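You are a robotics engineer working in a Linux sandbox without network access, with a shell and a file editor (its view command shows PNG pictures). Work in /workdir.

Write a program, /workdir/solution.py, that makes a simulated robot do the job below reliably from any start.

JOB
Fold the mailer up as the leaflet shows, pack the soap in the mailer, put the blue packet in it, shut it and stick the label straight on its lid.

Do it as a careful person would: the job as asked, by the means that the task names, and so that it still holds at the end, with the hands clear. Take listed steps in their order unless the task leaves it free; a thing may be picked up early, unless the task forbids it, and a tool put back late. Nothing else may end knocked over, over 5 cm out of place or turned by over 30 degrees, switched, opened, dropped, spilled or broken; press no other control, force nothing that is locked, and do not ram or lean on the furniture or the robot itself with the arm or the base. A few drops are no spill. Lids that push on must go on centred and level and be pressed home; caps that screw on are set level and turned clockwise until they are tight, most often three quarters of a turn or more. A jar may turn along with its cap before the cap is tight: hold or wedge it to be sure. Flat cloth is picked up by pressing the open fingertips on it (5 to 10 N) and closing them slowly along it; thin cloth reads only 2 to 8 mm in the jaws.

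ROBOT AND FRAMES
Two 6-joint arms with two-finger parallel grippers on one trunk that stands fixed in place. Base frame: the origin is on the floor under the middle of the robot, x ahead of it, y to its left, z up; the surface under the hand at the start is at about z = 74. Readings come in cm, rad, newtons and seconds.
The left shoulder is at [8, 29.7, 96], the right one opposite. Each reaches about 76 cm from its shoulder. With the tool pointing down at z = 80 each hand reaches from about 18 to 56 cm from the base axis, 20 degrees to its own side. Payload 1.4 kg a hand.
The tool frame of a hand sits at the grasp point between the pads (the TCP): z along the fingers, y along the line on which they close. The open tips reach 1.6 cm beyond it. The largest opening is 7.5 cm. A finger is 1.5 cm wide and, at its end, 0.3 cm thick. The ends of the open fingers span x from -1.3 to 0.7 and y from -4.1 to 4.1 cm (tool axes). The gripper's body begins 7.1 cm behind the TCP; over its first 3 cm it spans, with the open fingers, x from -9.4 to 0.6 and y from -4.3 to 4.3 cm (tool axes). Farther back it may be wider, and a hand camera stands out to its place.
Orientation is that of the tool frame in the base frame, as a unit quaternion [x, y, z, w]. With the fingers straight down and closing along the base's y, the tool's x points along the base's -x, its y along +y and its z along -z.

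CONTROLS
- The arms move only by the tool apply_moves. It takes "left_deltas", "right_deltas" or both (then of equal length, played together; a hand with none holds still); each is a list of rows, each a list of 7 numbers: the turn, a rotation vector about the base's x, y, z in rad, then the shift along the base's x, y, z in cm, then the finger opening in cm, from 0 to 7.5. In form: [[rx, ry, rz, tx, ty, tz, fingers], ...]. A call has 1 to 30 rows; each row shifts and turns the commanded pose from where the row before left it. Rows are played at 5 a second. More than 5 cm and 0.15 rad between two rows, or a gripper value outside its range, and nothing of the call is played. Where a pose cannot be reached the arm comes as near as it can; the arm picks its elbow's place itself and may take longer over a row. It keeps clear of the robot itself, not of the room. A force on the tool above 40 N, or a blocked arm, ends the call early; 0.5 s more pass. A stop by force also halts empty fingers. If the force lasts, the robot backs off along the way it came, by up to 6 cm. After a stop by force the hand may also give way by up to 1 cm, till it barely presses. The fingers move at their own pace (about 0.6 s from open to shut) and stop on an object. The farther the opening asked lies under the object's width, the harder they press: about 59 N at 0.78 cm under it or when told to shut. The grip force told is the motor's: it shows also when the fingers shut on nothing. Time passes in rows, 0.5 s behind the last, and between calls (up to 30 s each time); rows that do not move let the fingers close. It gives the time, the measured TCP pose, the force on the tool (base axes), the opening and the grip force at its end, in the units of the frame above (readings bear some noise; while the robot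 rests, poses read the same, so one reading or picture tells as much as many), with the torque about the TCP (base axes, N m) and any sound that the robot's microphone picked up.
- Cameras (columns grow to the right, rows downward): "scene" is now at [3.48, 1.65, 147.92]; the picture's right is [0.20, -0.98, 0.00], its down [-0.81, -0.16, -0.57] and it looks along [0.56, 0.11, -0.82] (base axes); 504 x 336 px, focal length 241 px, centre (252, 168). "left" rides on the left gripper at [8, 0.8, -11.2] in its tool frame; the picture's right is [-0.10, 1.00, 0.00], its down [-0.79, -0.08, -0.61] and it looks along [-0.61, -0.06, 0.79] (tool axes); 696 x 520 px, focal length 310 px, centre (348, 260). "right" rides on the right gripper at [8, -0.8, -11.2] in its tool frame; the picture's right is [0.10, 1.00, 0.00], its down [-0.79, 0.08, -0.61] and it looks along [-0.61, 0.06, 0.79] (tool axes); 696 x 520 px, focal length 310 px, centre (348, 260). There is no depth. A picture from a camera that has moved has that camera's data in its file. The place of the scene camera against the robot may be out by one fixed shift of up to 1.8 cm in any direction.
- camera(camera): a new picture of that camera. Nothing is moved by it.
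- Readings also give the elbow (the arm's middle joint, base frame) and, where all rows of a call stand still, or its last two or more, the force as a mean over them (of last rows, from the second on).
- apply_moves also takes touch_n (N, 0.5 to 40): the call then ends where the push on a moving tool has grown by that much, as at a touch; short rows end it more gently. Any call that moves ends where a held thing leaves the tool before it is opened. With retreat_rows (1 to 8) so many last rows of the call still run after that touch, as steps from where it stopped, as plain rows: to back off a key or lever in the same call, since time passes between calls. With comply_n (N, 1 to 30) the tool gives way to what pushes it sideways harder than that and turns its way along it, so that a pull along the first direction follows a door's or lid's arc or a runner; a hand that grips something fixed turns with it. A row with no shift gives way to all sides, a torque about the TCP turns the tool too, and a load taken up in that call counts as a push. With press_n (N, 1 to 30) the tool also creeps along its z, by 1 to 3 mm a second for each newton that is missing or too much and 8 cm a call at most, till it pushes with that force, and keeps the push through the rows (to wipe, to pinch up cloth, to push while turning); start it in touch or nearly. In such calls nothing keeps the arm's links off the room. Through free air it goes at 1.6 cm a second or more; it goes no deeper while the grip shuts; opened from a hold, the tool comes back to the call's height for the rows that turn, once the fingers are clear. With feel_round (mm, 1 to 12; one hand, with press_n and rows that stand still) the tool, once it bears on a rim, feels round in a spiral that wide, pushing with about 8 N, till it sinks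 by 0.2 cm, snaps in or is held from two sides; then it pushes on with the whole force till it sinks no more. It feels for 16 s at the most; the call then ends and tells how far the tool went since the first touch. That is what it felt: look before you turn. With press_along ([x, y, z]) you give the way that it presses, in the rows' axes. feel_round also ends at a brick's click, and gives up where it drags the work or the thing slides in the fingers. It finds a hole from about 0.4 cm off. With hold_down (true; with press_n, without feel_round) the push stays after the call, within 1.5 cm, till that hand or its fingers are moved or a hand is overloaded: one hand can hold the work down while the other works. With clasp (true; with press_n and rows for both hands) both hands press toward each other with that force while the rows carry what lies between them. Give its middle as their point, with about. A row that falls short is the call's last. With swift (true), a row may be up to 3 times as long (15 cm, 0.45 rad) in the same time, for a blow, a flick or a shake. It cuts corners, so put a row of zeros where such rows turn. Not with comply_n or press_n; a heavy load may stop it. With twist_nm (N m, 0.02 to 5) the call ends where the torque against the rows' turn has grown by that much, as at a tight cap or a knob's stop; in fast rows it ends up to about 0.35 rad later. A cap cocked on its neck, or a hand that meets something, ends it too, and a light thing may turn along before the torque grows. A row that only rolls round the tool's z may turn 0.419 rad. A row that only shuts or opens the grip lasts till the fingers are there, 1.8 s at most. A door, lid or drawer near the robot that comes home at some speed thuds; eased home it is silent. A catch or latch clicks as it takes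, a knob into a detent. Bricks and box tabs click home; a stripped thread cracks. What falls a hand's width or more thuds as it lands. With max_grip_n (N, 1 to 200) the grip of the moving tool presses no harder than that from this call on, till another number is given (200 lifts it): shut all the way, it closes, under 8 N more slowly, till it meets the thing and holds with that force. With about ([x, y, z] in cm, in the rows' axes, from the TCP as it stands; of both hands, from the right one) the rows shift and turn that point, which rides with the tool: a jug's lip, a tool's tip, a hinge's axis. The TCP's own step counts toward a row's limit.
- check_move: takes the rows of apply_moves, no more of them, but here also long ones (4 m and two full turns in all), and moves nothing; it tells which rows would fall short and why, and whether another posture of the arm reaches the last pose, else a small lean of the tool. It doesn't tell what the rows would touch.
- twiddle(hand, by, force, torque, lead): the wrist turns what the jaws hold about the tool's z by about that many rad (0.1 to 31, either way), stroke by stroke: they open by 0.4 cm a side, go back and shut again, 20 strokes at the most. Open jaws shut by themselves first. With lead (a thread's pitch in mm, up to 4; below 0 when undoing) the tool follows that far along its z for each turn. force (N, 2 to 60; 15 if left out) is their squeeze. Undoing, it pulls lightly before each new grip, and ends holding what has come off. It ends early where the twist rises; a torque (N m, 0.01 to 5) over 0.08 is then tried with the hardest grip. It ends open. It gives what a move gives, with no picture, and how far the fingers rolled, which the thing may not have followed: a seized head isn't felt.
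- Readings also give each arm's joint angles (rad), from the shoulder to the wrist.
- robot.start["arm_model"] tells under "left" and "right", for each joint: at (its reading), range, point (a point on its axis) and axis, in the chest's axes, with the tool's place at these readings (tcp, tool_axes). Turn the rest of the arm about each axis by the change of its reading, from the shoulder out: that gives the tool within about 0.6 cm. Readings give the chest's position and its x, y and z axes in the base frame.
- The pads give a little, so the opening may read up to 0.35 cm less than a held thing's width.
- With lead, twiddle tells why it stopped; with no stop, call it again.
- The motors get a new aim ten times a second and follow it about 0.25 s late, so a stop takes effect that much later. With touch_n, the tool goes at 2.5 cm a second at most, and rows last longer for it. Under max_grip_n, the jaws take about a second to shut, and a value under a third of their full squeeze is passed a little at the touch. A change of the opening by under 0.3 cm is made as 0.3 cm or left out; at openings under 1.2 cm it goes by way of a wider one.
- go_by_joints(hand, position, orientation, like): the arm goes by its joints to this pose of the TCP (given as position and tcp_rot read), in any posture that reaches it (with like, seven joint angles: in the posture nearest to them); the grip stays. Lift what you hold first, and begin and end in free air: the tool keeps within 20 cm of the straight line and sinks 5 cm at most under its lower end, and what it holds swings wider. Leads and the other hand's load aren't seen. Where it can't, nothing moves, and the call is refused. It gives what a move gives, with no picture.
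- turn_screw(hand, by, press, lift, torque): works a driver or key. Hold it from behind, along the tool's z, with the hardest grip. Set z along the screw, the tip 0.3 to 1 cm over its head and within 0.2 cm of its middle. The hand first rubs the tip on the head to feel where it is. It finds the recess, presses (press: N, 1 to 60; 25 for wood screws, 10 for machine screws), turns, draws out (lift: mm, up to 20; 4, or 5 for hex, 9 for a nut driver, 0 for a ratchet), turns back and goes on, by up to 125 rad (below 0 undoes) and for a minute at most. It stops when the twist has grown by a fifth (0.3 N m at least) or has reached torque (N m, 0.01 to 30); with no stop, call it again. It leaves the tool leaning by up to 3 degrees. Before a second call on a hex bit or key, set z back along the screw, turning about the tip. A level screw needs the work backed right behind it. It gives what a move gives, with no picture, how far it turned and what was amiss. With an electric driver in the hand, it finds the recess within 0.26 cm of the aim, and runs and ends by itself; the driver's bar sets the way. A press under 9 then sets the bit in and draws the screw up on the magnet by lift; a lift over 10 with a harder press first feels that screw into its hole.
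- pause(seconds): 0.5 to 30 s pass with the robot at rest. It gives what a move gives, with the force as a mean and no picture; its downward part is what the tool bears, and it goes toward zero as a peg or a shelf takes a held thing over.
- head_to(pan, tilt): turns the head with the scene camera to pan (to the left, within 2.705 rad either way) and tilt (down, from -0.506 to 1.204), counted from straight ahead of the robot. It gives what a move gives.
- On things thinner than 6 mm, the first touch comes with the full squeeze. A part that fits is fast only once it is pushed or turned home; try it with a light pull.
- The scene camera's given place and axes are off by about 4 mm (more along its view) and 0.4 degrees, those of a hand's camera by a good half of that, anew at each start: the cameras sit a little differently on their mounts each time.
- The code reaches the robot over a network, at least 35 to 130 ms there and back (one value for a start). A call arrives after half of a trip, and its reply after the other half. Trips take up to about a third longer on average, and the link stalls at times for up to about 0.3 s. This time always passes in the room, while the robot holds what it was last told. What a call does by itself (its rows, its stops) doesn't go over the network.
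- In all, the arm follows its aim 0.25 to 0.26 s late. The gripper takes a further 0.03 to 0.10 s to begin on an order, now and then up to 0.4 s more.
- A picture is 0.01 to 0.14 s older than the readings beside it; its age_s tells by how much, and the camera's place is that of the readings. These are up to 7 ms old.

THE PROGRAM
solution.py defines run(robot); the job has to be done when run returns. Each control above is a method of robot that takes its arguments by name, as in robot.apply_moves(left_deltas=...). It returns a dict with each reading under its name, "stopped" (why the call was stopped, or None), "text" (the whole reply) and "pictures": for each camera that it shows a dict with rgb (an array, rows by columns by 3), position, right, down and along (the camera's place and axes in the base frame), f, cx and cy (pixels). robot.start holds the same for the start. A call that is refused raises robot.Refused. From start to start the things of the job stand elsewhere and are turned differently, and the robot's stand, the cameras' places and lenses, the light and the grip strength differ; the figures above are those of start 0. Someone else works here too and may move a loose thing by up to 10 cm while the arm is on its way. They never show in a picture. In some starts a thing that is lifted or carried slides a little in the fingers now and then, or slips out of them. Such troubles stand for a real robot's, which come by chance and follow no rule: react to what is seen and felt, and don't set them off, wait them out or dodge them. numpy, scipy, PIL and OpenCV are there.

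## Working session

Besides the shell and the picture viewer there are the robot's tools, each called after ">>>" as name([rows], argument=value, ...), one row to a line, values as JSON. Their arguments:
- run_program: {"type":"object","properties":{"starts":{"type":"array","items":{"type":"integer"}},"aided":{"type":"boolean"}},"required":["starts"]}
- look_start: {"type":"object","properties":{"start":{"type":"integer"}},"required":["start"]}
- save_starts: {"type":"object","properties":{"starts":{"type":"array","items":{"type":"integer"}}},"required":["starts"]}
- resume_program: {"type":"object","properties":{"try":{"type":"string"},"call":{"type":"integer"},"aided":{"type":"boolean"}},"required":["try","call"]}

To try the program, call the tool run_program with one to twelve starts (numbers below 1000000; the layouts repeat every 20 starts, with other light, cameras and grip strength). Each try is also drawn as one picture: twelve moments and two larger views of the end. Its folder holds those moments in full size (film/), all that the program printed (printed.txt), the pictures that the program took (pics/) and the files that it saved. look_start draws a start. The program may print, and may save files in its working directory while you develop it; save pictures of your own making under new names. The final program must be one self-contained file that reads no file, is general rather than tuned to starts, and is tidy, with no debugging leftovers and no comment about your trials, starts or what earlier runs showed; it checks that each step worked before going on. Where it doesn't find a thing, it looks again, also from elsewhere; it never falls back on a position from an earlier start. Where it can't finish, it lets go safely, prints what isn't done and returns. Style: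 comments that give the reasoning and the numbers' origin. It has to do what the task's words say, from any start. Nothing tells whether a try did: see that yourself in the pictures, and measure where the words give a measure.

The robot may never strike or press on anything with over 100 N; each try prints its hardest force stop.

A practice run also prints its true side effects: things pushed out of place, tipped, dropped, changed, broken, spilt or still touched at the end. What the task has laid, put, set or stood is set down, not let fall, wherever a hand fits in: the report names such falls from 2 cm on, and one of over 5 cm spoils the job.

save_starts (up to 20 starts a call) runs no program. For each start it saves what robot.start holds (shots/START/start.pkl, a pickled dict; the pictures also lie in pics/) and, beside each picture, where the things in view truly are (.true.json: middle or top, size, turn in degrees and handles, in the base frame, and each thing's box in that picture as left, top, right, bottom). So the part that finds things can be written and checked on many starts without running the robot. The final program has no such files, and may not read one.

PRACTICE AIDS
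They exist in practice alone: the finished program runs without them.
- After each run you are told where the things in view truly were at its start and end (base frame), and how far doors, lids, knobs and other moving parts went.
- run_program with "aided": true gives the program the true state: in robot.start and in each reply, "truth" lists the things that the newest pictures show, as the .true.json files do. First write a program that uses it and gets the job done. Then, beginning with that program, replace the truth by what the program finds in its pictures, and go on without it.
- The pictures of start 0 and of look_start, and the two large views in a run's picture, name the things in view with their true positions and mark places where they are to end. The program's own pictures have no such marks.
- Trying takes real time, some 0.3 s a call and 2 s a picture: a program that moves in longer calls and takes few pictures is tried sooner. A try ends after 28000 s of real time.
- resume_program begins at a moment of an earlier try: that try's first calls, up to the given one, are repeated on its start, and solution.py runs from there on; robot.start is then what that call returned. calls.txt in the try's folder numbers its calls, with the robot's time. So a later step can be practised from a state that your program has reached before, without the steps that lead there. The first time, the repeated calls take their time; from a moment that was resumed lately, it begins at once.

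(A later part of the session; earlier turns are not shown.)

View /workdir/v/a.png

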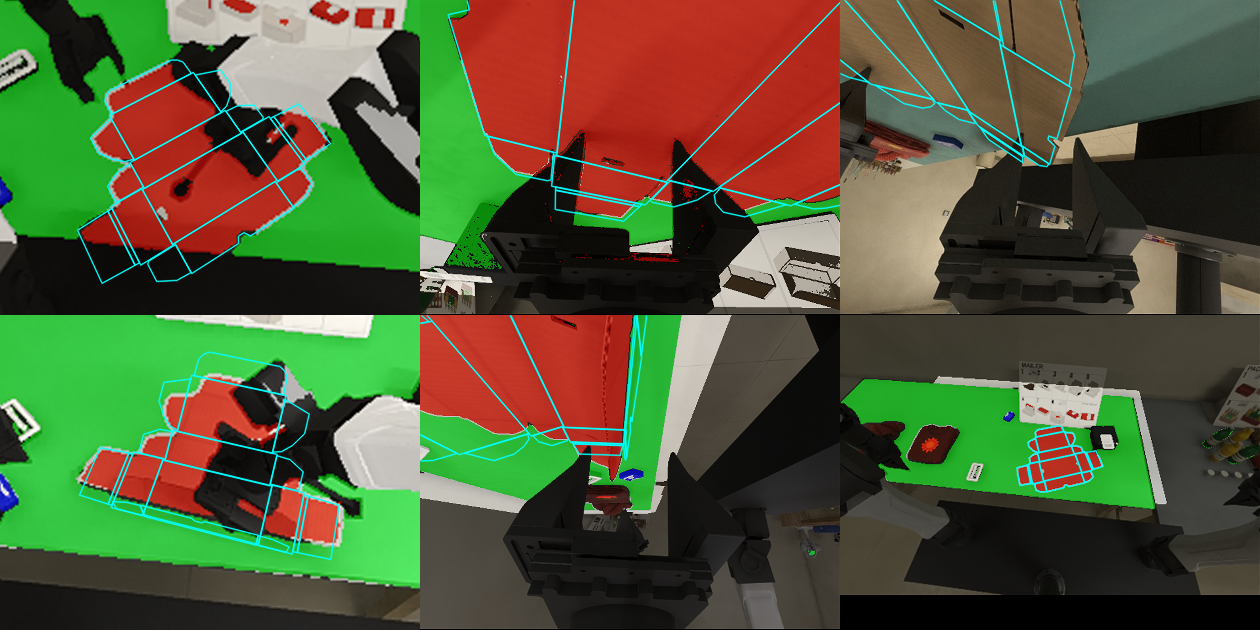

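```bash
cd /workdir && wc -l dev/lib/*.py && ls dev && cat dev/lib/a_geom.py dev/lib/b_mailer.py
```

```text
   219 dev/lib/a_geom.py
    94 dev/lib/b_mailer.py
   276 dev/lib/c_vision.py
    80 dev/lib/d_room.py
   101 dev/lib/d_things.py
   467 dev/lib/e_rig.py
   535 dev/lib/f_tray.py
   330 dev/lib/g_pack.py
   172 dev/lib/h_main.py
  2274 total
cal1.pkl
dbg.py
dbg_054.py
dry
dry.py
ed.py
kin.py
lay.py
lg
lib
lib_054
lib_057
mk.sh
o.py
off.py
old
rs
sheet.py
sm
t1.py
t2.py
t3.py
t4.py
vv.py
vw.py
x_054.py
import re
from functools import cached_property
from itertools import product

import cv2
import numpy as np
from scipy.ndimage import map_coordinates
from scipy.optimize import least_squares
from scipy.spatial.distance import cdist
from scipy.spatial.transform import Rotation

TABLE = 74.0            # height of the table top; the calibration absorbs what it is off by
UP = np.array([0.0, 0.0, 1.0])


class Failed(Exception):
    """A step of the job could not be done."""


# --------------------------------------------------------------------------- geometry
# Poses are 4 x 4 matrices, lengths are in cm and angles in degrees (joints: rad).

def shift(x=0.0, y=0.0, z=0.0):
    T = np.eye(4)
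    T[:3, 3] = x, y, z
    return T


def turn(axis, degrees):
    """A turn about coordinate axis 0, 1 or 2."""
    c, s = np.cos(np.radians(degrees)), np.sin(np.radians(degrees))
    i, j = (axis + 1) % 3, (axis + 2) % 3
    T = np.eye(4)
    T[i, i], T[i, j], T[j, i], T[j, j] = c, -s, s, c
    return T


def rx(degrees):
    return turn(0, degrees)


def ry(degrees):
    return turn(1, degrees)


def rz(degrees):
    return turn(2, degrees)


def pose(rotation, position):
    T = shift(*position)
    T[:3, :3] = rotation
    return T


def twist(v):
    """The pose given by a shift and a rotation vector in degrees."""
    return pose(cv2.Rodrigues(np.radians(np.asarray(v[3:6], float)))[0], v[:3])


def inv(T):
    return pose(T[:3, :3].T, -T[:3, :3].T @ T[:3, 3])


def at(T, points):
    return np.asarray(points, float) @ T[:3, :3].T + T[:3, 3]


def step_between(A, B):
    """Shift and rotation vector (rad) from pose A to pose B, in the outer axes."""
    return B[:3, 3] - A[:3, 3], Rotation.from_matrix(B[:3, :3] @ A[:3, :3].T).as_rotvec()


def blend(A, B, t):
    d, w = step_between(A, B)
    return pose(cv2.Rodrigues(w * t)[0] @ A[:3, :3], A[:3, 3] + d * t)


def on_table(x, y, yaw):
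    return shift(x, y, TABLE) @ rz(yaw)


def yaw_of(T):
    return np.degrees(np.arctan2(T[1, 0], T[0, 0]))


def wrap(degrees, period=360):
    return (degrees + period / 2) % period - period / 2


def alike(A, B, distance, degrees):
    """Whether two poses on the table are within this distance and this turn of each other."""
    return np.linalg.norm(A[:2, 3] - B[:2, 3]) < distance and abs(yaw_of(inv(A) @ B)) < degrees


def as_balls(points):
    """Points as balls (x, y, z, radius) of no size."""
    return np.c_[points, np.zeros(len(points))]


def unit(v):
    v = np.asarray(v, float)
    return v / np.maximum(np.linalg.norm(v, axis=-1, keepdims=True), 1e-9)


DOWN = ry(180)          # fingers down, hand camera toward the robot
TIP = 1.6               # the fingertips' reach beyond the TCP
FINGERTIP = TIP * UP
NO_LOAD = np.zeros((0, 3))


# --------------------------------------------------------------------------- the arms

class Arm:
    """Kinematics of one arm, and the difference between its readings and the truth.

    The link lengths and joint ranges are those of robot.start["arm_model"].
    """

    UPPER, FORE, FORE_BEND, WRIST = 26.4, 25.224, 0.2402, 7.4
    HAND = np.array([4.4, 0.0, 16.63])
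    LOW = np.array([-2.583, -1.536, 0.36, -1.536, 0.035, -2.059])    # elbow: short of straight
    HIGH = np.array([3.019, 2.059, 3.054, 1.536, 3.107, 2.059])
    # Likely size of each error: six joint zeros (degrees), the foot's place (cm), and the
    # camera's shift (cm) and turn (degrees) on its mount.
    SPREAD = np.array([1.2, 0.4, 0.5, 3, 3, 3, 1.0, 1.0, 0.4, 0.3, 0.3, 0.5, 0.2, 0.2, 0.2])
    SAG = np.radians(0.4)   # the wrist gives about this much under a level hand's weight

    def __init__(self, name, start):
        self.name = name
        self.side = 1 if name == "left" else -1
        self.foot = np.array([6.0, 30.0 * self.side, 96.0])
        self.error = np.zeros(15)
        self.end = "-" if name == "left" else "+"       # the end of the mailer on its side
        self.anchor = None                      # while it is at work: the frame that it works in
        self.load = NO_LOAD                     # the corners of what it carries, in the tool's frame
        self.take_reading(start)
        self.command = self.reading.copy()      # the commanded pose, as the robot counts it
        self.gap_command = min(self.gap, 7.5)
        self.mount = inv(self.reading) @ camera_pose(start["pictures"][name])

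    def take_reading(self, reply):
        rotation = Rotation.from_quat(reply[self.name + "_tcp_rot"]).as_matrix()
        self.reading = pose(rotation, reply[self.name + "_position"])
        self.force = np.array(reply[self.name + "_ft_force"], float)
        self.gap = float(reply[self.name + "_finger_gap"])

    def frames(self, q):
        """Poses of the shoulder, elbow, the two wrist joints and the TCP."""
        d = np.degrees(q)
        bend = np.degrees(self.FORE_BEND)
        shoulder = shift(*self.foot) @ rz(-self.side * d[0]) @ shift(x=2.0)
        elbow = shoulder @ ry(d[1]) @ shift(z=self.UPPER)
        wrist = elbow @ ry(d[2] - bend) @ shift(z=self.FORE)
        knuckle = wrist @ ry(d[3] + bend) @ shift(z=self.WRIST)
        tcp = knuckle @ rx(self.side * (90 - d[4])) @ rz(-self.side * d[5]) @ shift(*self.HAND)
        return shoulder, elbow, wrist, knuckle, tcp

    def joints(self, T):
        """Inverse kinematics, elbow up. Beyond reach, the elbow angle falls out of range."""
        R = T[:3, :3]
        knuckle = T[:3, 3] - R @ self.HAND - self.foot
        yaw = np.arctan2(knuckle[1], knuckle[0])
        out = np.array([np.cos(yaw), np.sin(yaw), 0.0])
        pitch = (np.arctan2(R[:, 2] @ out, R[2, 2]) + 0.5) % (2 * np.pi) - 0.5
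        swing = np.arcsin(np.clip(R[1, 2] * out[0] - R[0, 2] * out[1], -1, 1))
        axis = np.cos(pitch) * out - np.sin(pitch) * UP
        roll = np.arctan2(R[:, 1] @ axis, R[:, 0] @ axis)
        r = knuckle @ out - 2.0 - self.WRIST * np.sin(pitch)
        h = knuckle[2] - self.WRIST * np.cos(pitch)
        c = (r * r + h * h - self.UPPER ** 2 - self.FORE ** 2) / (2 * self.UPPER * self.FORE)
        bend = np.arccos(np.clip(c, -1, 1)) - max(c - 1, 0)
        lift = np.arctan2(r, h) - np.arctan2(self.FORE * np.sin(bend),
                                             self.UPPER + self.FORE * np.cos(bend))
        elbow = bend + self.FORE_BEND
        return np.array([-self.side * yaw, lift, elbow, pitch - lift - elbow,
                         np.pi / 2 + self.side * swing, self.side * roll])

    def joint_errors(self, q, error):
        pitch = q[1] + q[2] + q[3]
        sag = [0, 0, 0, np.sin(pitch), -0.5 * np.cos(pitch) * np.cos(q[4]), 0]
        return np.radians(error[:6]) + self.SAG * np.array(sag)

    def to_true(self, reading, error=None):
        error = self.error if error is None else error
        q = self.joints(reading)
        return shift(*error[6:9]) @ self.frames(q + self.joint_errors(q, error))[-1]

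    def motor_joints(self, T):
        """The joint readings at which the tool truly has pose T."""
        q = self.joints(shift(*-self.error[6:9]) @ T)
        return q - self.joint_errors(q, self.error)

    def to_reading(self, T):
        return self.frames(self.motor_joints(T))[-1]

    def camera_at(self, reading, error=None):
        error = self.error if error is None else error
        return self.to_true(reading, error) @ self.mount @ twist(error[9:])

    def slack(self, T):
        """How far (rad) the tightest joint is from its end with the tool at T."""
        q = self.motor_joints(T)
        return min((q - self.LOW).min(), (self.HIGH - q).min())

    @property
    def here(self):
        return self.to_true(self.reading)

    @property
    def aim(self):
        return self.to_true(self.command)


def camera_pose(picture):
    return pose(np.array([picture["right"], picture["down"], picture["along"]]).T,
                picture["position"])


# --------------------------------------------------------------------------- the mailer
# Mailer frame: origin on the table under the middle of the floor panel, x along its length,
# y toward the lid. The outlines were measured on a top view of the flat blank.

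CARD = 0.3
WALL_Y, LID_Y, TUCK_Y, TUCK_END = 5.15, 10.45, 20.42, 25.05
EAR_X, SIDE_X, RIM_X, INNER_X, INNER_END, WING_X = 8.98, 9.33, 14.62, 15.31, 20.36, 8.18


def _panels():
    """name -> (parent, hinge frame whose x is the crease, outline on the flat blank)."""
    def both(half):
        return half + [(-x, y) for x, y in half[::-1]]

    def hinge(x, y, yaw):
        return shift(x, y, CARD / 2) @ rz(yaw)

    panels = {
        "floor": (None, None, both([(SIDE_X, -WALL_Y), (SIDE_X, WALL_Y)])),
        "front": ("floor", hinge(0, -WALL_Y, 180),
                  both([(0.5, -9.45), (1.05, -10.4), (EAR_X, -10.4), (EAR_X, -WALL_Y)])),
        "back": ("floor", hinge(0, WALL_Y, 0), both([(EAR_X, WALL_Y), (EAR_X, LID_Y)])),
        "lid": ("back", hinge(0, LID_Y, 0), both([(WING_X, LID_Y), (WING_X, TUCK_Y)])),
        "tuck": ("lid", hinge(0, TUCK_Y, 0),
                 both([(7.75, TUCK_Y), (7.7, 23.47), (7.05, 24.46), (6.09, TUCK_END)])),
    }
    ear = [(EAR_X, 5.42), (13.4, 5.42), (13.7, 5.75), (13.7, 8.63), (11.2, 10.08), (EAR_X, 10.23)]
    wing = [(WING_X, 10.65), (9.56, 11.04), (11.06, 12.44), (12.57, 14.82), (12.57, 18.19),
            (WING_X, 19.74)]
    for s, tag in ((1, "+"), (-1, "-")):
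        for name, parent, x, outline in (
                ("front ear", "front", EAR_X, [(x, -y) for x, y in ear[::-1]]),
                ("back ear", "back", EAR_X, ear),
                ("wing", "lid", WING_X, wing),
                ("side", "floor", SIDE_X, [(SIDE_X, -5.3), (RIM_X, -5.3), (RIM_X, 5.3), (SIDE_X, 5.3)]),
                ("rim", "side" + tag, RIM_X,
                 [(RIM_X, -4.9), (INNER_X, -4.87), (INNER_X, 4.87), (RIM_X, 4.9)]),
                ("inner", "rim" + tag, INNER_X,
                 [(INNER_X, -4.87), (INNER_END, -4.59), (INNER_END, 4.59), (INNER_X, 4.87)])):
            panels[name + tag] = (parent, hinge(s * x, 0, -90 * s),
                                  [(s * u, v) for u, v in outline][::s])
    return {name: (parent, frame, np.array(outline))
            for name, (parent, frame, outline) in panels.items()}


PANELS = _panels()


class Mailer:
    """Where the mailer lies, how far each crease is folded, and how far it is rocked back."""

    def __init__(self, x, y, yaw):
        self.state = dict.fromkeys(PANELS, 0.0)
        self.state.update(x=x, y=y, yaw=yaw, rock=0.0)

    def __getitem__(self, key):
        return self.state[key]

    def changed(self, changes):
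        other = Mailer(0, 0, 0)
        other.state = {**self.state, **changes}
        return other

    def moved(self, frame):
        return self.changed(dict(x=frame[0, 3], y=frame[1, 3], yaw=yaw_of(frame)))

    @property
    def frame(self):
        return on_table(self["x"], self["y"], self["yaw"])

    def placements(self):
        """For each panel, the pose that takes flat-blank coordinates to the room."""
        placed = {}
        for name, (parent, hinge, _) in PANELS.items():
            if parent is None:
                placed[name] = self.frame @ shift(y=WALL_Y) @ rx(-max(self["rock"], 0)) @ shift(y=-WALL_Y)
            elif self[name]:
                placed[name] = placed[parent] @ hinge @ rx(self[name]) @ inv(hinge)
            else:
                placed[name] = placed[parent]
        return placed

    def balls(self):
        """Points along all its edges."""
        points = np.vstack([at(T, np.vstack([EDGE_SAMPLES[name][0][::4], facing(PANELS[name][2], T, T)]))
                            for name, T in self.placements().items()])
        return as_balls(points)


def folded(angles):
    """The panels' placements in the mailer's own frame, with the given creases folded."""
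    return {name: shift(z=-TABLE) @ T for name, T in Mailer(0, 0, 0).changed(angles).placements().items()}
```

```bash
cd /workdir && cat dev/lib/c_vision.py
```

```text
# --------------------------------------------------------------------------- seeing

class Grid:
    """Square cells on a level plane; x runs along the columns and y along the rows."""

    def __init__(self, middle, half, step):
        self.step = step
        self.origin = np.asarray(middle[:2], float) - half
        self.xy = np.dstack(np.meshgrid(*(np.arange(0, 2 * h, step) for h in half))) + self.origin

    def cells(self, points):
        return ((np.asarray(points)[..., :2] - self.origin) / self.step).astype(np.float32)

    def draw(self, *outlines):
        image = np.zeros(self.xy.shape[:2], np.float32)
        for outline in outlines:
            cv2.fillPoly(image, [np.round(16 * self.cells(outline)).astype(np.int32)], 1.0, shift=4)
        return image


TABLE_MAP = Grid((45, 5), (45, 75), 0.4)


class View:
    """A picture, the pose of the camera that took it, and its pixels sorted by colour."""

    def __init__(self, picture, camera):
        self.rgb = np.asarray(picture["rgb"], np.float32)
        self.camera = camera
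        self.f = picture["f"]
        self.centre = np.array([picture["cx"], picture["cy"]]) - 0.5
        soft = cv2.GaussianBlur(self.rgb, (0, 0), 0.7)
        self.warmth = soft[..., 0] - soft[..., 2]
        # Colours are log ratios to green, which takes out shade, counted from those of the teal
        # table top, which takes out the camera's cast. As (red, blue), card then reads about
        # (0.49, -0.26), greys (0.3, 0), the soap's cream (0.33, -0.1) and the packet (0, 0.7).
        red, green, blue = np.moveaxis(np.log(soft + 3), 2, 0)
        red, blue = red - green, blue - green
        teal = (red < -0.15) & (np.abs(blue + 0.09) < 0.2) & (soft[..., 1] > 35)
        zero = [np.median(c[teal]) for c in (red, green, blue)] if teal.mean() > 0.02 else (-0.28, 4.7, -0.09)
        red, self.light, blue = red - zero[0], green - zero[1], blue - zero[2]
        self.table = (red < 0.14) & (np.abs(blue) < 0.2) & (soft[..., 1] > 14)
        self.card = (0.88 * red - 0.47 * blue > 0.44) & (blue < -0.12) & (red < 0.95)
        self.blue = (blue > 0.3) & (soft[..., 2] > 35)
        plain = ~(self.table | self.card | self.blue) & (red < 0.7)
        self.dark = plain & (self.light < -0.25)
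        self.pale = plain & ~self.dark

    @cached_property
    def votes(self):
        """+1 on card and -1 on the table, but nothing on the blurred pixels at their borders."""
        card, table = (cv2.erode(mask.astype(np.float32), np.ones((3, 3))) for mask in (self.card, self.table))
        return card - table

    def pixels(self, points, camera=None):
        p = at(inv(self.camera if camera is None else camera), points)
        return p[..., :2] / np.maximum(p[..., 2:], 0.1) * self.f + self.centre

    def shows(self, point):
        return bool(np.all(np.abs(self.pixels(point) - self.centre) < self.centre))

    def on_level(self, pixels, z):
        """Where the rays through these pixels meet the level plane at height z."""
        flat = (np.asarray(pixels, float) - self.centre) / self.f
        rays = np.concatenate([flat, np.ones_like(flat[..., :1])], -1) @ self.camera[:3, :3].T
        return self.camera[:3, 3] + rays * (z - self.camera[2, 3]) / np.minimum(rays[..., 2:], -1e-3)

    def top_view(self, image, grid, z):
        """An image of this view, laid onto the grid at height z."""
        uv = self.pixels(np.dstack([grid.xy, np.full(grid.xy.shape[:2], z)])).astype(np.float32)
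        return cv2.remap(image.astype(np.float32), uv[..., 0], uv[..., 1], cv2.INTER_LINEAR)

    def within(self, points):
        """The pixels within the points' convex hull."""
        hull = cv2.convexHull(self.pixels(points).clip(-9e3, 9e3).astype(np.int32))
        return cv2.fillConvexPoly(np.zeros(self.card.shape, np.uint8), hull, 1) > 0

    def keep_to(self, outline):
        """Take no notice of what is not over the table: the room's floor has the colour of card."""
        pixels = np.dstack(np.indices(self.card.shape)[::-1])
        top, high = (cv2.remap(TABLE_MAP.draw(outline), TABLE_MAP.cells(self.on_level(pixels, TABLE + z)),
                               None, cv2.INTER_NEAREST) > 0 for z in (0, 8))
        self.card &= top
        for mask in (self.blue, self.dark, self.pale):
            mask &= top | high

    def cover(self, mailer):
        """The pixels that the mailer would cover if nothing stood before it."""
        cover = np.zeros(self.card.shape, np.uint8)
        for name, T in mailer.placements().items():
            corners = self.pixels(at(T, facing(PANELS[name][2], T, self.camera)))
            cv2.fillPoly(cover, [np.round(16 * corners.clip(-2e3, 2e3)).astype(np.int32)], 1, shift=4)
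        return cover


def facing(points, placement, camera):
    """A panel's points, on its face toward the camera: the cut edges are dark and don't show."""
    above = (camera[:3, 3] - placement[:3, 3]) @ placement[:3, 2] > 0
    return np.c_[points[:, :2], np.full(len(points), CARD * above)]


def sample(image, pixels):
    return map_coordinates(image.astype(np.float32), [pixels[..., 1], pixels[..., 0]], order=1, cval=np.nan)


def rectangle(size, grow=0.0):
    return np.array([[1, 1, 0], [-1, 1, 0], [-1, -1, 0], [1, -1, 0]]) * (np.array([*size[:2], 0]) / 2 + grow)


def match(votes, grid, pattern, yaws):
    """Where a square pattern of +1 and -1, turned about its middle, agrees best with the votes.

    Returns the agreement (1 at best) and (x, y, yaw).
    """
    pattern = pattern / np.where(pattern > 0, 2 * pattern[pattern > 0].sum(), -2 * pattern[pattern < 0].sum())
    half = len(pattern) // 2
    votes = cv2.copyMakeBorder(votes, half, half, half, half, cv2.BORDER_CONSTANT, value=0)
    found = []
    for yaw in yaws:
        turned = cv2.warpAffine(pattern.astype(np.float32),
                                cv2.getRotationMatrix2D((half, half), -float(yaw), 1), pattern.shape)
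        _, score, _, cell = cv2.minMaxLoc(cv2.matchTemplate(votes, turned, cv2.TM_CCORR))
        found.append((score, (*(grid.origin + grid.step * np.array(cell)), yaw)))
    return max(found)


def stencil(radius, step):
    """A grid for drawing a pattern, with a cell at its very middle."""
    return Grid((0, 0), [step * np.ceil(radius / step)] * 2, step)


def find_blank(view):
    """Match the flat blank's shape to the card-coloured part of a top view."""
    votes = view.top_view(1.0 * view.card - view.table, TABLE_MAP, TABLE + CARD)
    shape = stencil(29, TABLE_MAP.step).draw(*(outline for _, _, outline in PANELS.values()))
    band = np.ones((11, 11))            # only 2 cm to either side of the outline count
    score, place = match(votes, TABLE_MAP, 2 * shape - cv2.erode(shape, band) - cv2.dilate(shape, band),
                         range(-180, 180, 3))
    return Mailer(*place) if score > 0.45 else None


def _edge_samples():
    """For each panel, points 6 mm apart along its outline and their outward normals."""
    samples = {}
    for name, (_, _, outline) in PANELS.items():
        points, normals = [], []
        for a, b in zip(outline, np.roll(outline, -1, 0)):
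            count = int(np.linalg.norm(b - a) / 0.6)
            if count > 1:
                points += [a + (b - a) * (k + 0.5) / count for k in range(count)]
                normals += [unit([b[1] - a[1], a[0] - b[0], 0])] * count
        samples[name] = np.c_[points, np.zeros(len(points))], np.array(normals)
    return samples


EDGE_SAMPLES = _edge_samples()


class Outline:
    """The mailer's outline against the table in one view, paired with edges in the picture."""

    def __init__(self, view, mailer, reach):
        self.view = view
        names, points, inner, outer, along = [], [], [], [], []
        for index, (name, T) in enumerate(mailer.placements().items()):
            p, n = EDGE_SAMPLES[name]
            p = facing(p, T, view.camera)
            names += [index] * len(p)
            points.append(p)
            inner.append(at(T, p))
            outer.append(at(T, p + 0.02 * n))
            along.append(at(T, p + 0.02 * np.cross(UP, n)))
        uv = view.pixels(np.vstack(inner))
        normal = unit(view.pixels(np.vstack(along)) - uv)[:, ::-1] * [1, -1]
        normal *= np.sign(((view.pixels(np.vstack(outer)) - uv) * normal).sum(1))[:, None]
        free = sample(view.cover(mailer), uv + 3 * normal) == 0
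        uv, normal = uv[free], normal[free]

        # Along each normal, take the steepest fall in warmth that has card within and table without.
        offsets = np.arange(-reach - 7, reach + 7.1, 0.5)
        line = uv[:, None] + offsets[:, None] * normal[:, None]
        warmth, card, table = (sample(image, line) for image in (view.warmth, view.card, view.table))
        fall = np.nan_to_num(np.roll(warmth, 1, 1) - np.roll(warmth, -1, 1))
        fits = (np.roll(card, 6, 1) > 0.5) & (np.fmax(np.roll(table, -7, 1), np.roll(table, -14, 1)) > 0.5)
        score = fall * fits * (np.abs(offsets) <= reach)
        rows, k = np.arange(len(uv)), score.argmax(1)
        a, b, c = fall[rows, k - 1], fall[rows, k], fall[rows, k + 1]
        fine = np.clip(0.25 * (a - c) / np.minimum(a - 2 * b + c, -1e-6), -0.5, 0.5)
        found = score[rows, k] > 3
        self.panel = np.array(names)[free][found]
        self.points = np.vstack(points)[free][found]
        self.normal = normal[found]
        self.seen = (uv + normal * (offsets[k] + fine)[:, None])[found]

    def misses(self, mailer, camera=None):
        """Pixels between each outline point and the edge that it was paired with."""
        T = np.array(list(mailer.placements().values()))[self.panel]
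        points = np.einsum("nij,nj->ni", T[:, :3, :3], self.points) + T[:, :3, 3]
        return ((self.view.pixels(points, camera) - self.seen) * self.normal).sum(1)


def soften(misses, scale):
    """Residuals whose squares grow only slowly beyond scale, so wrong pairs do little harm."""
    return np.sign(misses) * np.sqrt(np.log1p((misses / scale) ** 2))


def locate_camera(view, mailer, reaches):
    """Move view.camera until the known mailer fits the picture.

    Returns how well each direction of the pose is pinned down (a weight matrix), or None.
    """
    for reach in reaches:
        outline, start, scale = Outline(view, mailer, reach), view.camera, max(0.5, reach / 6)
        fit = least_squares(lambda v: np.r_[soften(outline.misses(mailer, start @ twist(v)), scale),
                                            v * [0.5, 0.5, 0.5, 0.2, 0.2, 0.2]],
                            np.zeros(6), max_nfev=12)
        view.camera = start @ twist(fit.x)
    good = np.abs(outline.misses(mailer)) < 0.7
    if good.sum() < 70 or good.mean() < 0.75:
        return None
    # The arm repeats its pose to about 0.4 mm and 0.08 degrees, however sharp the picture is.
    spread = np.linalg.inv(fit.jac.T @ fit.jac) + np.diag([0.04] * 3 + [0.08] * 3) ** 2
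    return np.linalg.cholesky(np.linalg.inv(spread)).T


def agreement(views, mailer):
    """How much more card than table shows within the mailer's shape, in square cm."""
    total = 0.0
    for view in views:
        pixel = np.linalg.norm(view.camera[:3, 3] - mailer.frame[:3, 3]) / view.f
        total += pixel ** 2 * view.votes[view.cover(mailer).view(bool)].sum()
    return total


def misfit(view, mailer):
    """Card that shows outside the mailer's shape and table that shows inside it, as a share of it."""
    cover, slack = view.cover(mailer), np.ones((3, 3))
    wrong = view.table & (cv2.erode(cover, slack) > 0) | view.card & (cv2.dilate(cover, slack) == 0)
    near = view.within(at(mailer.frame, rectangle((64, 64))))
    return np.count_nonzero(cv2.erode((wrong & near).astype(np.uint8), slack[1:, 1:])) / max(cover.sum(), 1)


def search_mailer(view, mailer):
    """Where, within 15 cm and 45 degrees, the mailer as it is folded covers the most card."""
    guesses = [mailer.moved(shift(x, y) @ mailer.frame @ rz(yaw))
               for x in range(-15, 16, 3) for y in range(-15, 16, 3) for yaw in range(-45, 46, 15)]
    return max(guesses, key=lambda guess: agreement([view], guess))


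def fit_mailer(views, mailer, spreads):
    """Adjust the parts of the mailer's state named in spreads (their likely errors) to the views."""
    keys = list(spreads)
    scales = np.array([spreads[k] for k in keys])
    start = np.array([mailer[k] for k in keys])

    def state(v):
        return mailer.changed(dict(zip(keys, start + v * scales)))

    def gain(v):
        return agreement(views, state(v)) - 0.5 * v @ v

    # Roughly: cover as much card and as little table as can be.
    v = np.zeros(len(keys))
    best = gain(v)
    for step in (1, 1, 1, 0.5, 0.5, 0.25, 0.25):
        for change in np.vstack([np.eye(len(v)), -np.eye(len(v))]) * step:
            while (better := gain(v + change)) > best:
                v, best = v + change, better
    # Finely: lay its outline on the edges between card and table.
    for reach in (6, 3):
        outlines, scale = [Outline(view, state(v), reach) for view in views], max(1.0, reach / 4)
        v = least_squares(lambda v: np.concatenate(
            [soften(o.misses(state(v)), scale) for o in outlines] + [0.7 * v]), v, max_nfev=10).x
    return state(v)
```

```bash
cd /workdir && cat dev/lib/e_rig.py
```

```text
# --------------------------------------------------------------------------- moving

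def hand(x, y, z, yaw=0, lean=0, pitch=0, gap=0, tip=0.0, finger=0, up=0.0):
    """A (pose, gap) for the right hand that has a point of its fingers at x, y, z.

    Unturned, it points down, closes along x and has its camera toward -y. lean tilts the wrist
    along the closing line and pitch toward the camera. The point lies tip along the fingertips'
    edge and up over it: midway between the pads, or on that of finger +1 or -1.
    """
    T = shift(x, y, z) @ rz(yaw) @ ry(lean) @ rx(pitch) @ rz(90) @ DOWN
    return T @ shift(-tip, finger * gap / 2, up - TIP), gap


def moved(T, grip):
    return T @ grip[0], grip[1]


def drawn_back(grip, distance):
    return grip[0] @ shift(z=-distance), grip[1]


def mirrored(arm, T):
    """Poses are written for the right hand; the left takes their mirror image."""
    return T if arm.side < 0 else np.diag([-1, 1, 1, 1]) @ T @ np.diag([1, -1, 1, 1])


def placed(frame, arm, way):
    return [(None if T is None else frame @ mirrored(arm, T), gap) for T, gap in way]


STAY = (None, None)
PANS = (0.1, 0.5, -0.35)    # the head's usual turn, and those for another look


class Rig:
    """The robot, moved and read in true (calibrated) coordinates."""

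    def __init__(self, robot):
        self.robot = robot
        self.left, self.right = Arm("left", robot.start), Arm("right", robot.start)
        self.arms = self.left, self.right
        self.reply = robot.start
        self.scene_fix = np.eye(4)
        self.pan = None
        self.mailer = None          # the latest estimate of its state
        self.clicks = 0             # how many have been heard
        self.blocks = {}            # other things to keep clear of
        self.table = None           # the outline of the table top
        self.sites = {}             # where the mailer is to lie for each stage

    def note(self, reply):
        self.reply = reply
        self.clicks += reply["text"].count("click")
        for arm in self.arms:
            arm.take_reading(reply)
        return reply

    def steps(self, ways, speed):
        """For each arm, the (reading, gap) that it is to have after each row.

        The arms pass their (pose, gap) waypoints in step; None keeps what went before. speed is
        in cm a second; a hand turns 3 degrees in the time that it goes 1 cm.
        """
        steps = {arm: [] for arm in ways}
        last = {arm: (arm.command, arm.gap_command) for arm in ways}
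        for k in range(max(map(len, ways.values()))):
            legs, count = {}, 1
            for arm, way in ways.items():
                T, gap = way[k] if k < len(way) else (None, None)
                A, B = last[arm][0], last[arm][0] if T is None else arm.to_reading(T)
                last[arm] = B, last[arm][1] if gap is None else float(gap)
                legs[arm] = A, B
                d, w = map(np.linalg.norm, step_between(A, B))
                count = max(count, int(np.ceil(max(d / min(speed / 5, 4.0),
                                                   w / min(np.radians(3 * speed / 5), 0.13)))))
            for arm, (A, B) in legs.items():
                steps[arm] += [(blend(A, B, (i + 1) / count), last[arm][1]) for i in range(count)]
        return steps

    def follow(self, ways, speed=10.0, **options):
        """Play the waypoints. Returns why the robot stopped early, or None."""
        steps = self.steps(ways, speed)
        while any(steps.values()):
            for arm, ahead in steps.items():
                starts = [arm.command] + [T for T, _ in ahead]
                options[arm.name + "_deltas"] = [
                    [*np.concatenate(step_between(A, B)[::-1]).tolist(), gap]
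                    for A, (B, gap) in zip(starts, ahead[:30])]
            stopped = self.note(self.robot.apply_moves(**options))["stopped"]
            row = re.search(r"row (\d+)", stopped or "")
            played = max(int(row[1]), 1) if row else 30
            for arm in self.arms:
                if stopped and f"({arm.name} hand)" in stopped and arm not in steps:
                    steps[arm] = [(arm.command, arm.gap_command)] * len(steps[self.other(arm)])
            for arm, ahead in steps.items():
                arm.command, arm.gap_command = ahead[:played][-1]
                steps[arm] = ahead[played:]
                if stopped:
                    if steps[arm]:
                        steps[arm].insert(0, (blend(arm.reading, arm.command, 0.6), arm.gap_command))
                    arm.command = arm.reading.copy()
            # Card that slides off a pushing finger is reported as a held thing that got away.
            if stopped and "left the tool" not in stopped:
                return stopped
        return None

    def go(self, arm, T=None, gap=None, speed=10.0, **options):
        return self.follow({arm: [(T, gap)]}, speed, **options)

    def feel(self, arm, T, force, speed):
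        """Go toward T until the hand meets something. Returns whether it did.

        The joints' friction can pass for a touch, so only a second stop at the same place counts.
        """
        last = None
        for _ in range(8):
            if not self.go(arm, T, speed=speed, touch_n=force):
                return False
            if last is not None and np.linalg.norm(arm.reading[:3, 3] - last) < 0.15:
                break
            last = arm.reading[:3, 3]
        return True

    def push(self, arm, way, speed=8.0, gain=(0.9, 0.9, 0.45), most=3.0):
        """Follow the waypoints against a load, aiming ahead by what the soft wrist gives."""
        for T, gap in way:
            for _ in range(3):
                give = at(arm.aim, FINGERTIP) - at(arm.here, FINGERTIP)
                if self.go(arm, shift(*np.clip(give, -most, most) * gain) @ T, gap, speed):
                    raise Failed(f"the {arm.name} hand was stopped")
                if np.linalg.norm(at(arm.here, FINGERTIP) - at(T, FINGERTIP)) < 0.6:
                    break

    def settle(self, arm, T, within=0.08):
        """In free air: take out what friction and sag leave between the aim and the tool."""
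        for _ in range(3):
            if np.linalg.norm(at(arm.here, FINGERTIP) - at(T, FINGERTIP)) < within:
                break
            arm.command = blend(arm.command, arm.reading, 0.7)
            self.go(arm, T)

    def swing(self, arm, T, gap=None, start=None):
        """Waypoints to T along which the joints turn evenly, and so stay within their ranges."""
        a = arm.joints(arm.command) if start is None else arm.motor_joints(start)
        b = arm.motor_joints(T)
        count = int(np.abs((b - a) * [1.2, 1.2, 1, 1, 1, 0.8]).max() / 0.1) + 1
        return [(arm.to_true(arm.frames(a + (b - a) * (k + 1) / count)[-1]), gap)
                for k in range(count)]

    def other(self, arm):
        return self.right if arm is self.left else self.left

    def gaps(self, arm, balls, mailer=None, others=None):
        """name -> each ball's distance from that part of the room.

        mailer and others (the other arm's balls) stand in for how these are now.
        """
        other, mailer = self.other(arm), mailer or self.mailer
        if others is None:
            others = arm_balls(other, other.here, other.gap)
        gaps = {name: block.gaps(balls) for name, block in self.blocks.items()}
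        gaps["table"] = balls[:, 2] - balls[:, 3] - TABLE
        # The robot holds a hand back when it comes within about 2 cm of the robot's own parts.
        gaps["trunk"] = TRUNK.gaps(balls) - 2.0
        gaps["arm"] = ball_gaps(balls, others) - 2.0
        if mailer is not None:
            gaps.update(panel_gaps(mailer, balls))
        return gaps

    def choose(self, arm, options, mailers=(), beside=()):
        """The way, out of (cost, way) options, that best keeps its distance and stays in reach.

        mailers are the mailer's states along the way (or, for one pose, while the hand stays
        there), and beside is the other arm's way. The fingertips are meant to touch.
        """
        other = self.other(arm)
        others = np.vstack([arm_balls(other, T, gap) for T, gap in beside or [(self.rest_pose(other), 0)]])
        mailers = list(mailers) or [self.mailer]
        best, chosen = -np.inf, None
        for cost, way in sorted(options, key=lambda option: option[0]):
            room = min([2.0] + [10 * arm.slack(T) - 0.8 for T, _ in way])
            for k in range(max(len(way), len(mailers))):
                if room - cost <= best:
                    break
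                balls = arm_balls(arm, *way[min(k, len(way) - 1)])
                for name, gap in self.gaps(arm, balls, mailers[min(k, len(mailers) - 1)], others).items():
                    room = min(room, (gap + TOUCHING if name in PANELS or name == "table" else gap).min())
            if room - cost > best and room > -0.6:
                best, chosen = room - cost, way
        if chosen is None:
            raise Failed(f"no room for the {arm.name} hand")
        return chosen

    def clearance(self, arm, balls):
        return min(gap.min() for gap in self.gaps(arm, balls).values())

    def route(self, arm, goal, gap):
        """Waypoints of a short way to goal that keeps clear of everything known."""
        start, gaps = arm.aim, {gap, arm.gap_command}

        def balls(T):
            return np.vstack([arm_balls(arm, T, g) for g in gaps] + [as_balls(at(T, arm.load))])

        for name, room in self.gaps(arm, arm_balls(arm, goal, gap)).items():
            if room.min() < -0.7:
                raise Failed(f"the {name} is in the {arm.name} hand's way")
        ends = [(T[:3, 3], self.clearance(arm, balls(T))) for T in (start, goal)]

        def leg(A, B):
            """The waypoints, and by how much they come too near to something."""
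            way = self.swing(arm, B, gap, A)
            last, worst = A, 0.0
            for T, _ in way:
                for P in (blend(last, T, 0.5), T):
                    wanted = min([2.0] + [room - 0.2 + 0.15 * np.linalg.norm(P[:3, 3] - p) for p, room in ends])
                    worst = max(worst, wanted - self.clearance(arm, balls(P)))
                if worst > 1:
                    break
                last = T
            return way, worst

        def stages(T, outward):
            """Poses over, beside and before T that the hand can go to straight."""
            found = [(T, [], 0.0)]
            for x, y, z in ((0, 0, 6), (0, 7, 3), (-5, 0, 5), (0, 0, 14), (0, 12, 10), (-7, 8, 8), (0, 0, 21),
                            (0, 20, 6), (-4, 14, 18)):
                S = shift(x, y * arm.side, z) @ T
                if arm.slack(S) > 0.02:
                    found.append((S, *(leg(T, S) if outward else leg(S, T))))
            return [stage for stage in found if stage[2] <= 1]

        best = leg(start, goal)
        if best[1] > 0:
            arriving = stages(goal, False)
            pairs = [(a, b) for a in stages(start, True) for b in arriving][1:]
            pairs.sort(key=lambda pair: 30 * (pair[0][2] + pair[1][2]) + np.linalg.norm(
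                np.diff([T[:3, 3] for T in (start, pair[0][0], pair[1][0], goal)], axis=0), axis=1).sum())
            for (A, first, miss_a), (B, last, miss_b) in pairs:
                if max(miss_a, miss_b) < best[1]:
                    middle, miss = leg(A, B)
                    if miss < best[1]:
                        best = first + middle + last, max(miss, miss_a, miss_b)
        if best[1] > 1:
            raise Failed(f"no free way for the {arm.name} hand")
        return best[0]

    def travel(self, arm, T, gap=None, speed=22.0):
        """Go through free air to T."""
        if arm.slack(T) < 0:
            raise Failed(f"a place is out of the {arm.name} hand's reach")
        gap = arm.gap_command if gap is None else gap
        try:
            way = self.route(arm, T, gap)
        except Failed:
            other = self.other(arm)
            if other.anchor is not None:
                raise
            self.follow({other: self.route(other, self.rest_pose(other), other.gap_command)}, speed)
            way = self.route(arm, T, gap)
        if self.follow({arm: way}, speed):
            raise Failed(f"the {arm.name} hand was stopped on its way")
        if np.linalg.norm(arm.command[:3, 3] - arm.reading[:3, 3]) > 0.4:
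            # Pressing, and rows that fall short, shift the robot's own count of the command.
            arm.command = arm.reading.copy()
            self.go(arm, T)

    def work_frame(self, arm):
        return self.mailer.frame if arm.anchor is None else arm.anchor

    def engage(self, arm):
        """From now on the hand is at work on the mailer as it now lies."""
        arm.anchor = self.mailer.frame

    def approach(self, arm, grip):
        """Travel to a pose given in the mailer's frame."""
        self.travel(arm, *placed(self.mailer.frame, arm, [grip])[0])

    def move(self, arm, way, speed=6.0, **options):
        """Play waypoints given in the mailer's frame."""
        if self.follow({arm: placed(self.work_frame(arm), arm, way)}, speed, **options):
            raise Failed(f"the {arm.name} hand was stopped")

    def pinch(self, arm, force, what):
        """Shut the fingers on card."""
        self.move(arm, [(None, 0)] * 5, max_grip_n=force)
        if arm.gap < CARD / 2:
            raise Failed(f"the {what} was missed")

    def carry(self, arm, grip, site):
        """Take the mailer to a site by the hand that grips it."""
        other, mailer = self.other(arm), self.mailer.moved(site @ inv(arm.anchor) @ self.mailer.frame)
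        gaps = self.gaps(other, arm_balls(other, other.here, other.gap), mailer,
                         arm_balls(arm, *placed(site, arm, [grip])[0]))
        if min(gap.min() for gap in gaps.values()) < 1:
            self.rest(other)
        self.mailer, arm.anchor = mailer, site
        self.move(arm, [grip], 8)
        if arm.gap < CARD / 2:
            raise Failed("the mailer slipped out of the fingers")

    def fingertip(self, arm, tip=0.0, finger=0):
        """Where a fingertip is, in the terms of hand()."""
        return at(mirrored(arm, inv(self.work_frame(arm)) @ arm.here), [tip, -finger * arm.gap / 2, TIP])

    def press(self, arm, force):
        """Press straight down, and go on pressing while the other hand works."""
        self.follow({arm: [STAY] * 6}, press_n=force, press_along=[0, 0, -1], hold_down=True)
        self.engage(arm)

    def lift_off(self, arm, height=3.0):
        self.go(arm, shift(z=height) @ arm.aim)
        arm.command, arm.anchor = arm.reading.copy(), None

    def rest(self, arm):
        if not alike(arm.here, self.rest_pose(arm), 4, 15):
            self.travel(arm, self.rest_pose(arm))

    def wait(self, seconds=0.5):
        self.note(self.robot.pause(seconds=seconds))

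    def look(self, arm):
        picture = self.robot.camera(camera=arm.name)["pictures"][arm.name]
        reading = camera_pose(picture) @ inv(arm.mount)
        view = View(picture, arm.camera_at(reading))
        view.reading = reading
        if self.table is not None:
            view.keep_to(self.table)
        return view

    def overview(self, pan=PANS[0]):
        if pan != self.pan:
            self.note(self.robot.head_to(pan=pan, tilt=1.05))
            self.pan = pan
        picture = self.robot.camera(camera="scene")["pictures"]["scene"]
        view = View(picture, camera_pose(picture) @ self.scene_fix)
        if self.table is not None:
            view.keep_to(self.table)
        return view

    def expect(self, angles):
        self.mailer = self.mailer.changed(angles)

    def see(self, loose=(), guesses=({},)):
        """Look where the mailer is now, and how the creases named in loose stand.

        guesses are the ways in which it may differ from what is expected; the best fit counts.
        """
        spreads = {"x": 1.0, "y": 1.0, "yaw": 4.0, **dict.fromkeys(loose, 6.0)}
        views = [self.overview()]
        for arm in self.arms:
            x, y, z = at(inv(arm.camera_at(arm.reading)), self.mailer.frame[:3, 3])
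            if np.hypot(x, y) < 1.1 * z < 50:
                views.append(self.look(arm))
        fits = [fit_mailer(views, self.mailer.changed(guess), spreads) for guess in guesses]
        if min(misfit(views[0], fit) for fit in fits) > 0.06:       # it may have been moved
            fits += [fit_mailer(views, search_mailer(views[0], self.mailer.changed(guess)), spreads)
                     for guess in guesses]
        # The first guess is the likeliest; another has to fit better by 3 square cm.
        best = fits[np.argmax([agreement(views, fit) + 3 * (k % len(guesses) == 0) for k, fit in enumerate(fits)])]
        if misfit(views[0], best) > 0.25:
            raise Failed("the mailer does not look as it should")
        self.mailer = best
        return best

    def rest_pose(self, arm):
        """High and to the side: clear of the table's things and of the scene camera's view."""
        return shift(22, 52 * arm.side, 96) @ rz(50 * arm.side) @ DOWN


# --------------------------------------------------------------------------- calibration

def looking(arm, R, eye):
    """The tool's pose, turned as R, that has its camera at eye."""
    return shift(*eye - at(R, arm.mount[:3, 3])) @ R


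def calibration_poses(arm, target, count):
    """Tool poses whose camera looks at the target, with wrist postures as unlike as can be."""
    rng = np.random.default_rng(0)
    options = []
    for _ in range(1500):
        R = rz(rng.uniform(-180, 180)) @ rx(rng.uniform(-35, 35)) @ ry(rng.uniform(-35, 25)) @ DOWN
        sight = R[:3, :3] @ unit([-0.4, 0, 0.92])       # the middle of what the fingers leave free
        T = looking(arm, R, target - rng.uniform(22, 32) * sight)
        hand = at(T, [[0, 0, 0], [10, 0, -12], [-9, 0, -8], [-4, 0, -20]])
        # Over the label feeder, and short of the leaflet that stands behind the blank.
        if T[2, 3] > TABLE + 11 and hand[:, 0].max() < 54 and hand[:, 0].min() > 20 \
                and sight[2] < -0.65 and arm.slack(T) > 0.2:
            options.append(T)
    if len(options) < count:
        raise Failed("the mailer lies out of the hands' reach")
    postures = np.array([arm.joints(T) * [1.5, 1, 1, 1.5, 1.5, 0.7] for T in options])
    chosen = [int(np.argmax([T[2, 3] - 10 * T[2, 2] for T in options]))]
    while len(chosen) < count:
        chosen.append(int(np.linalg.norm(postures[:, None] - postures[chosen], axis=2).min(1).argmax()))
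    return [options[k] for k in sorted(chosen, key=lambda k: postures[k, 5])]


def fit_errors(arms, shots, mailer):
    """Fit the arms' errors and the blank's place to camera poses measured against the blank.

    Each shot is (arm, tool reading, camera pose in the blank's frame, weights). Returns the
    blank and how badly each shot fits.
    """
    def unpack(v):
        errors = {arm: v[3 + 15 * k:18 + 15 * k] * Arm.SPREAD for k, arm in enumerate(arms)}
        return errors, Mailer(mailer["x"] + 3 * v[0], mailer["y"] + 3 * v[1], mailer["yaw"] + 3 * v[2])

    def misses(v):
        errors, blank = unpack(v)
        rows = []
        for arm, reading, camera, weights in shots:
            d, w = step_between(np.eye(4), inv(blank.frame @ camera) @ arm.camera_at(reading, errors[arm]))
            rows.append(weights @ np.r_[d, np.degrees(w)])
        return np.array(rows)

    v = np.concatenate([np.zeros(3)] + [arm.error / Arm.SPREAD for arm in arms])
    v = least_squares(lambda v: np.r_[misses(v).ravel(), v], v, max_nfev=5).x
    errors, blank = unpack(v)
    for arm in arms:
        arm.error = errors[arm]
    return blank, np.sqrt((misses(v) ** 2).mean(1))


def sight_blank(rig):
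    """A view from the head, and the flat blank as that view has it."""
    for pan in PANS:
        scene = rig.overview(pan)
        scene.keep_to(table_outline(scene))
        blank = find_blank(scene)
        if blank is not None:
            return scene, fit_mailer([scene], blank, dict(x=1, y=1, yaw=3))
    raise Failed("no flat mailer is in sight")


def calibrate(rig):
    """Find the flat blank and use it as a target to learn where hands and cameras truly are."""
    rig.scene_fix = np.eye(4)
    for arm in rig.arms:
        arm.error = np.zeros(15)
    rig.follow({arm: rig.swing(arm, rig.rest_pose(arm), 0) for arm in rig.arms}, 22)
    scene, first = sight_blank(rig)
    blank, shots = first, []
    for arm in rig.arms:
        for T in calibration_poses(arm, at(blank.frame, [0, 4, 0]), 7):
            rig.follow({arm: rig.swing(arm, T) + [STAY] * 2}, 22)
            view = rig.look(arm)
            weights = locate_camera(view, blank, (40, 25, 12, 5, 3))
            if weights is not None:
                shots.append((arm, view.reading, inv(blank.frame) @ view.camera, weights))
                if sum(shot[0] is arm for shot in shots) == 1:
                    blank, _ = fit_errors(rig.arms, shots, blank)
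        rig.follow({arm: rig.swing(arm, rig.rest_pose(arm))}, 22)
    if not alike(sight_blank(rig)[1].frame, first.frame, 0.3, 1):
        raise Failed("the blank was moved during the calibration")
    blank, misses = fit_errors(rig.arms, shots, blank)
    while misses.max() > 3:         # three times what the arm's own scatter explains
        del shots[misses.argmax()]
        blank, misses = fit_errors(rig.arms, shots, blank)
    if any(sum(shot[0] is arm for shot in shots) < 4 for arm in rig.arms):
        raise Failed("the hands' cameras did not see the blank well")
    told = scene.camera
    locate_camera(scene, blank, (8, 4, 3))
    rig.scene_fix = inv(told) @ scene.camera
    return blank
```

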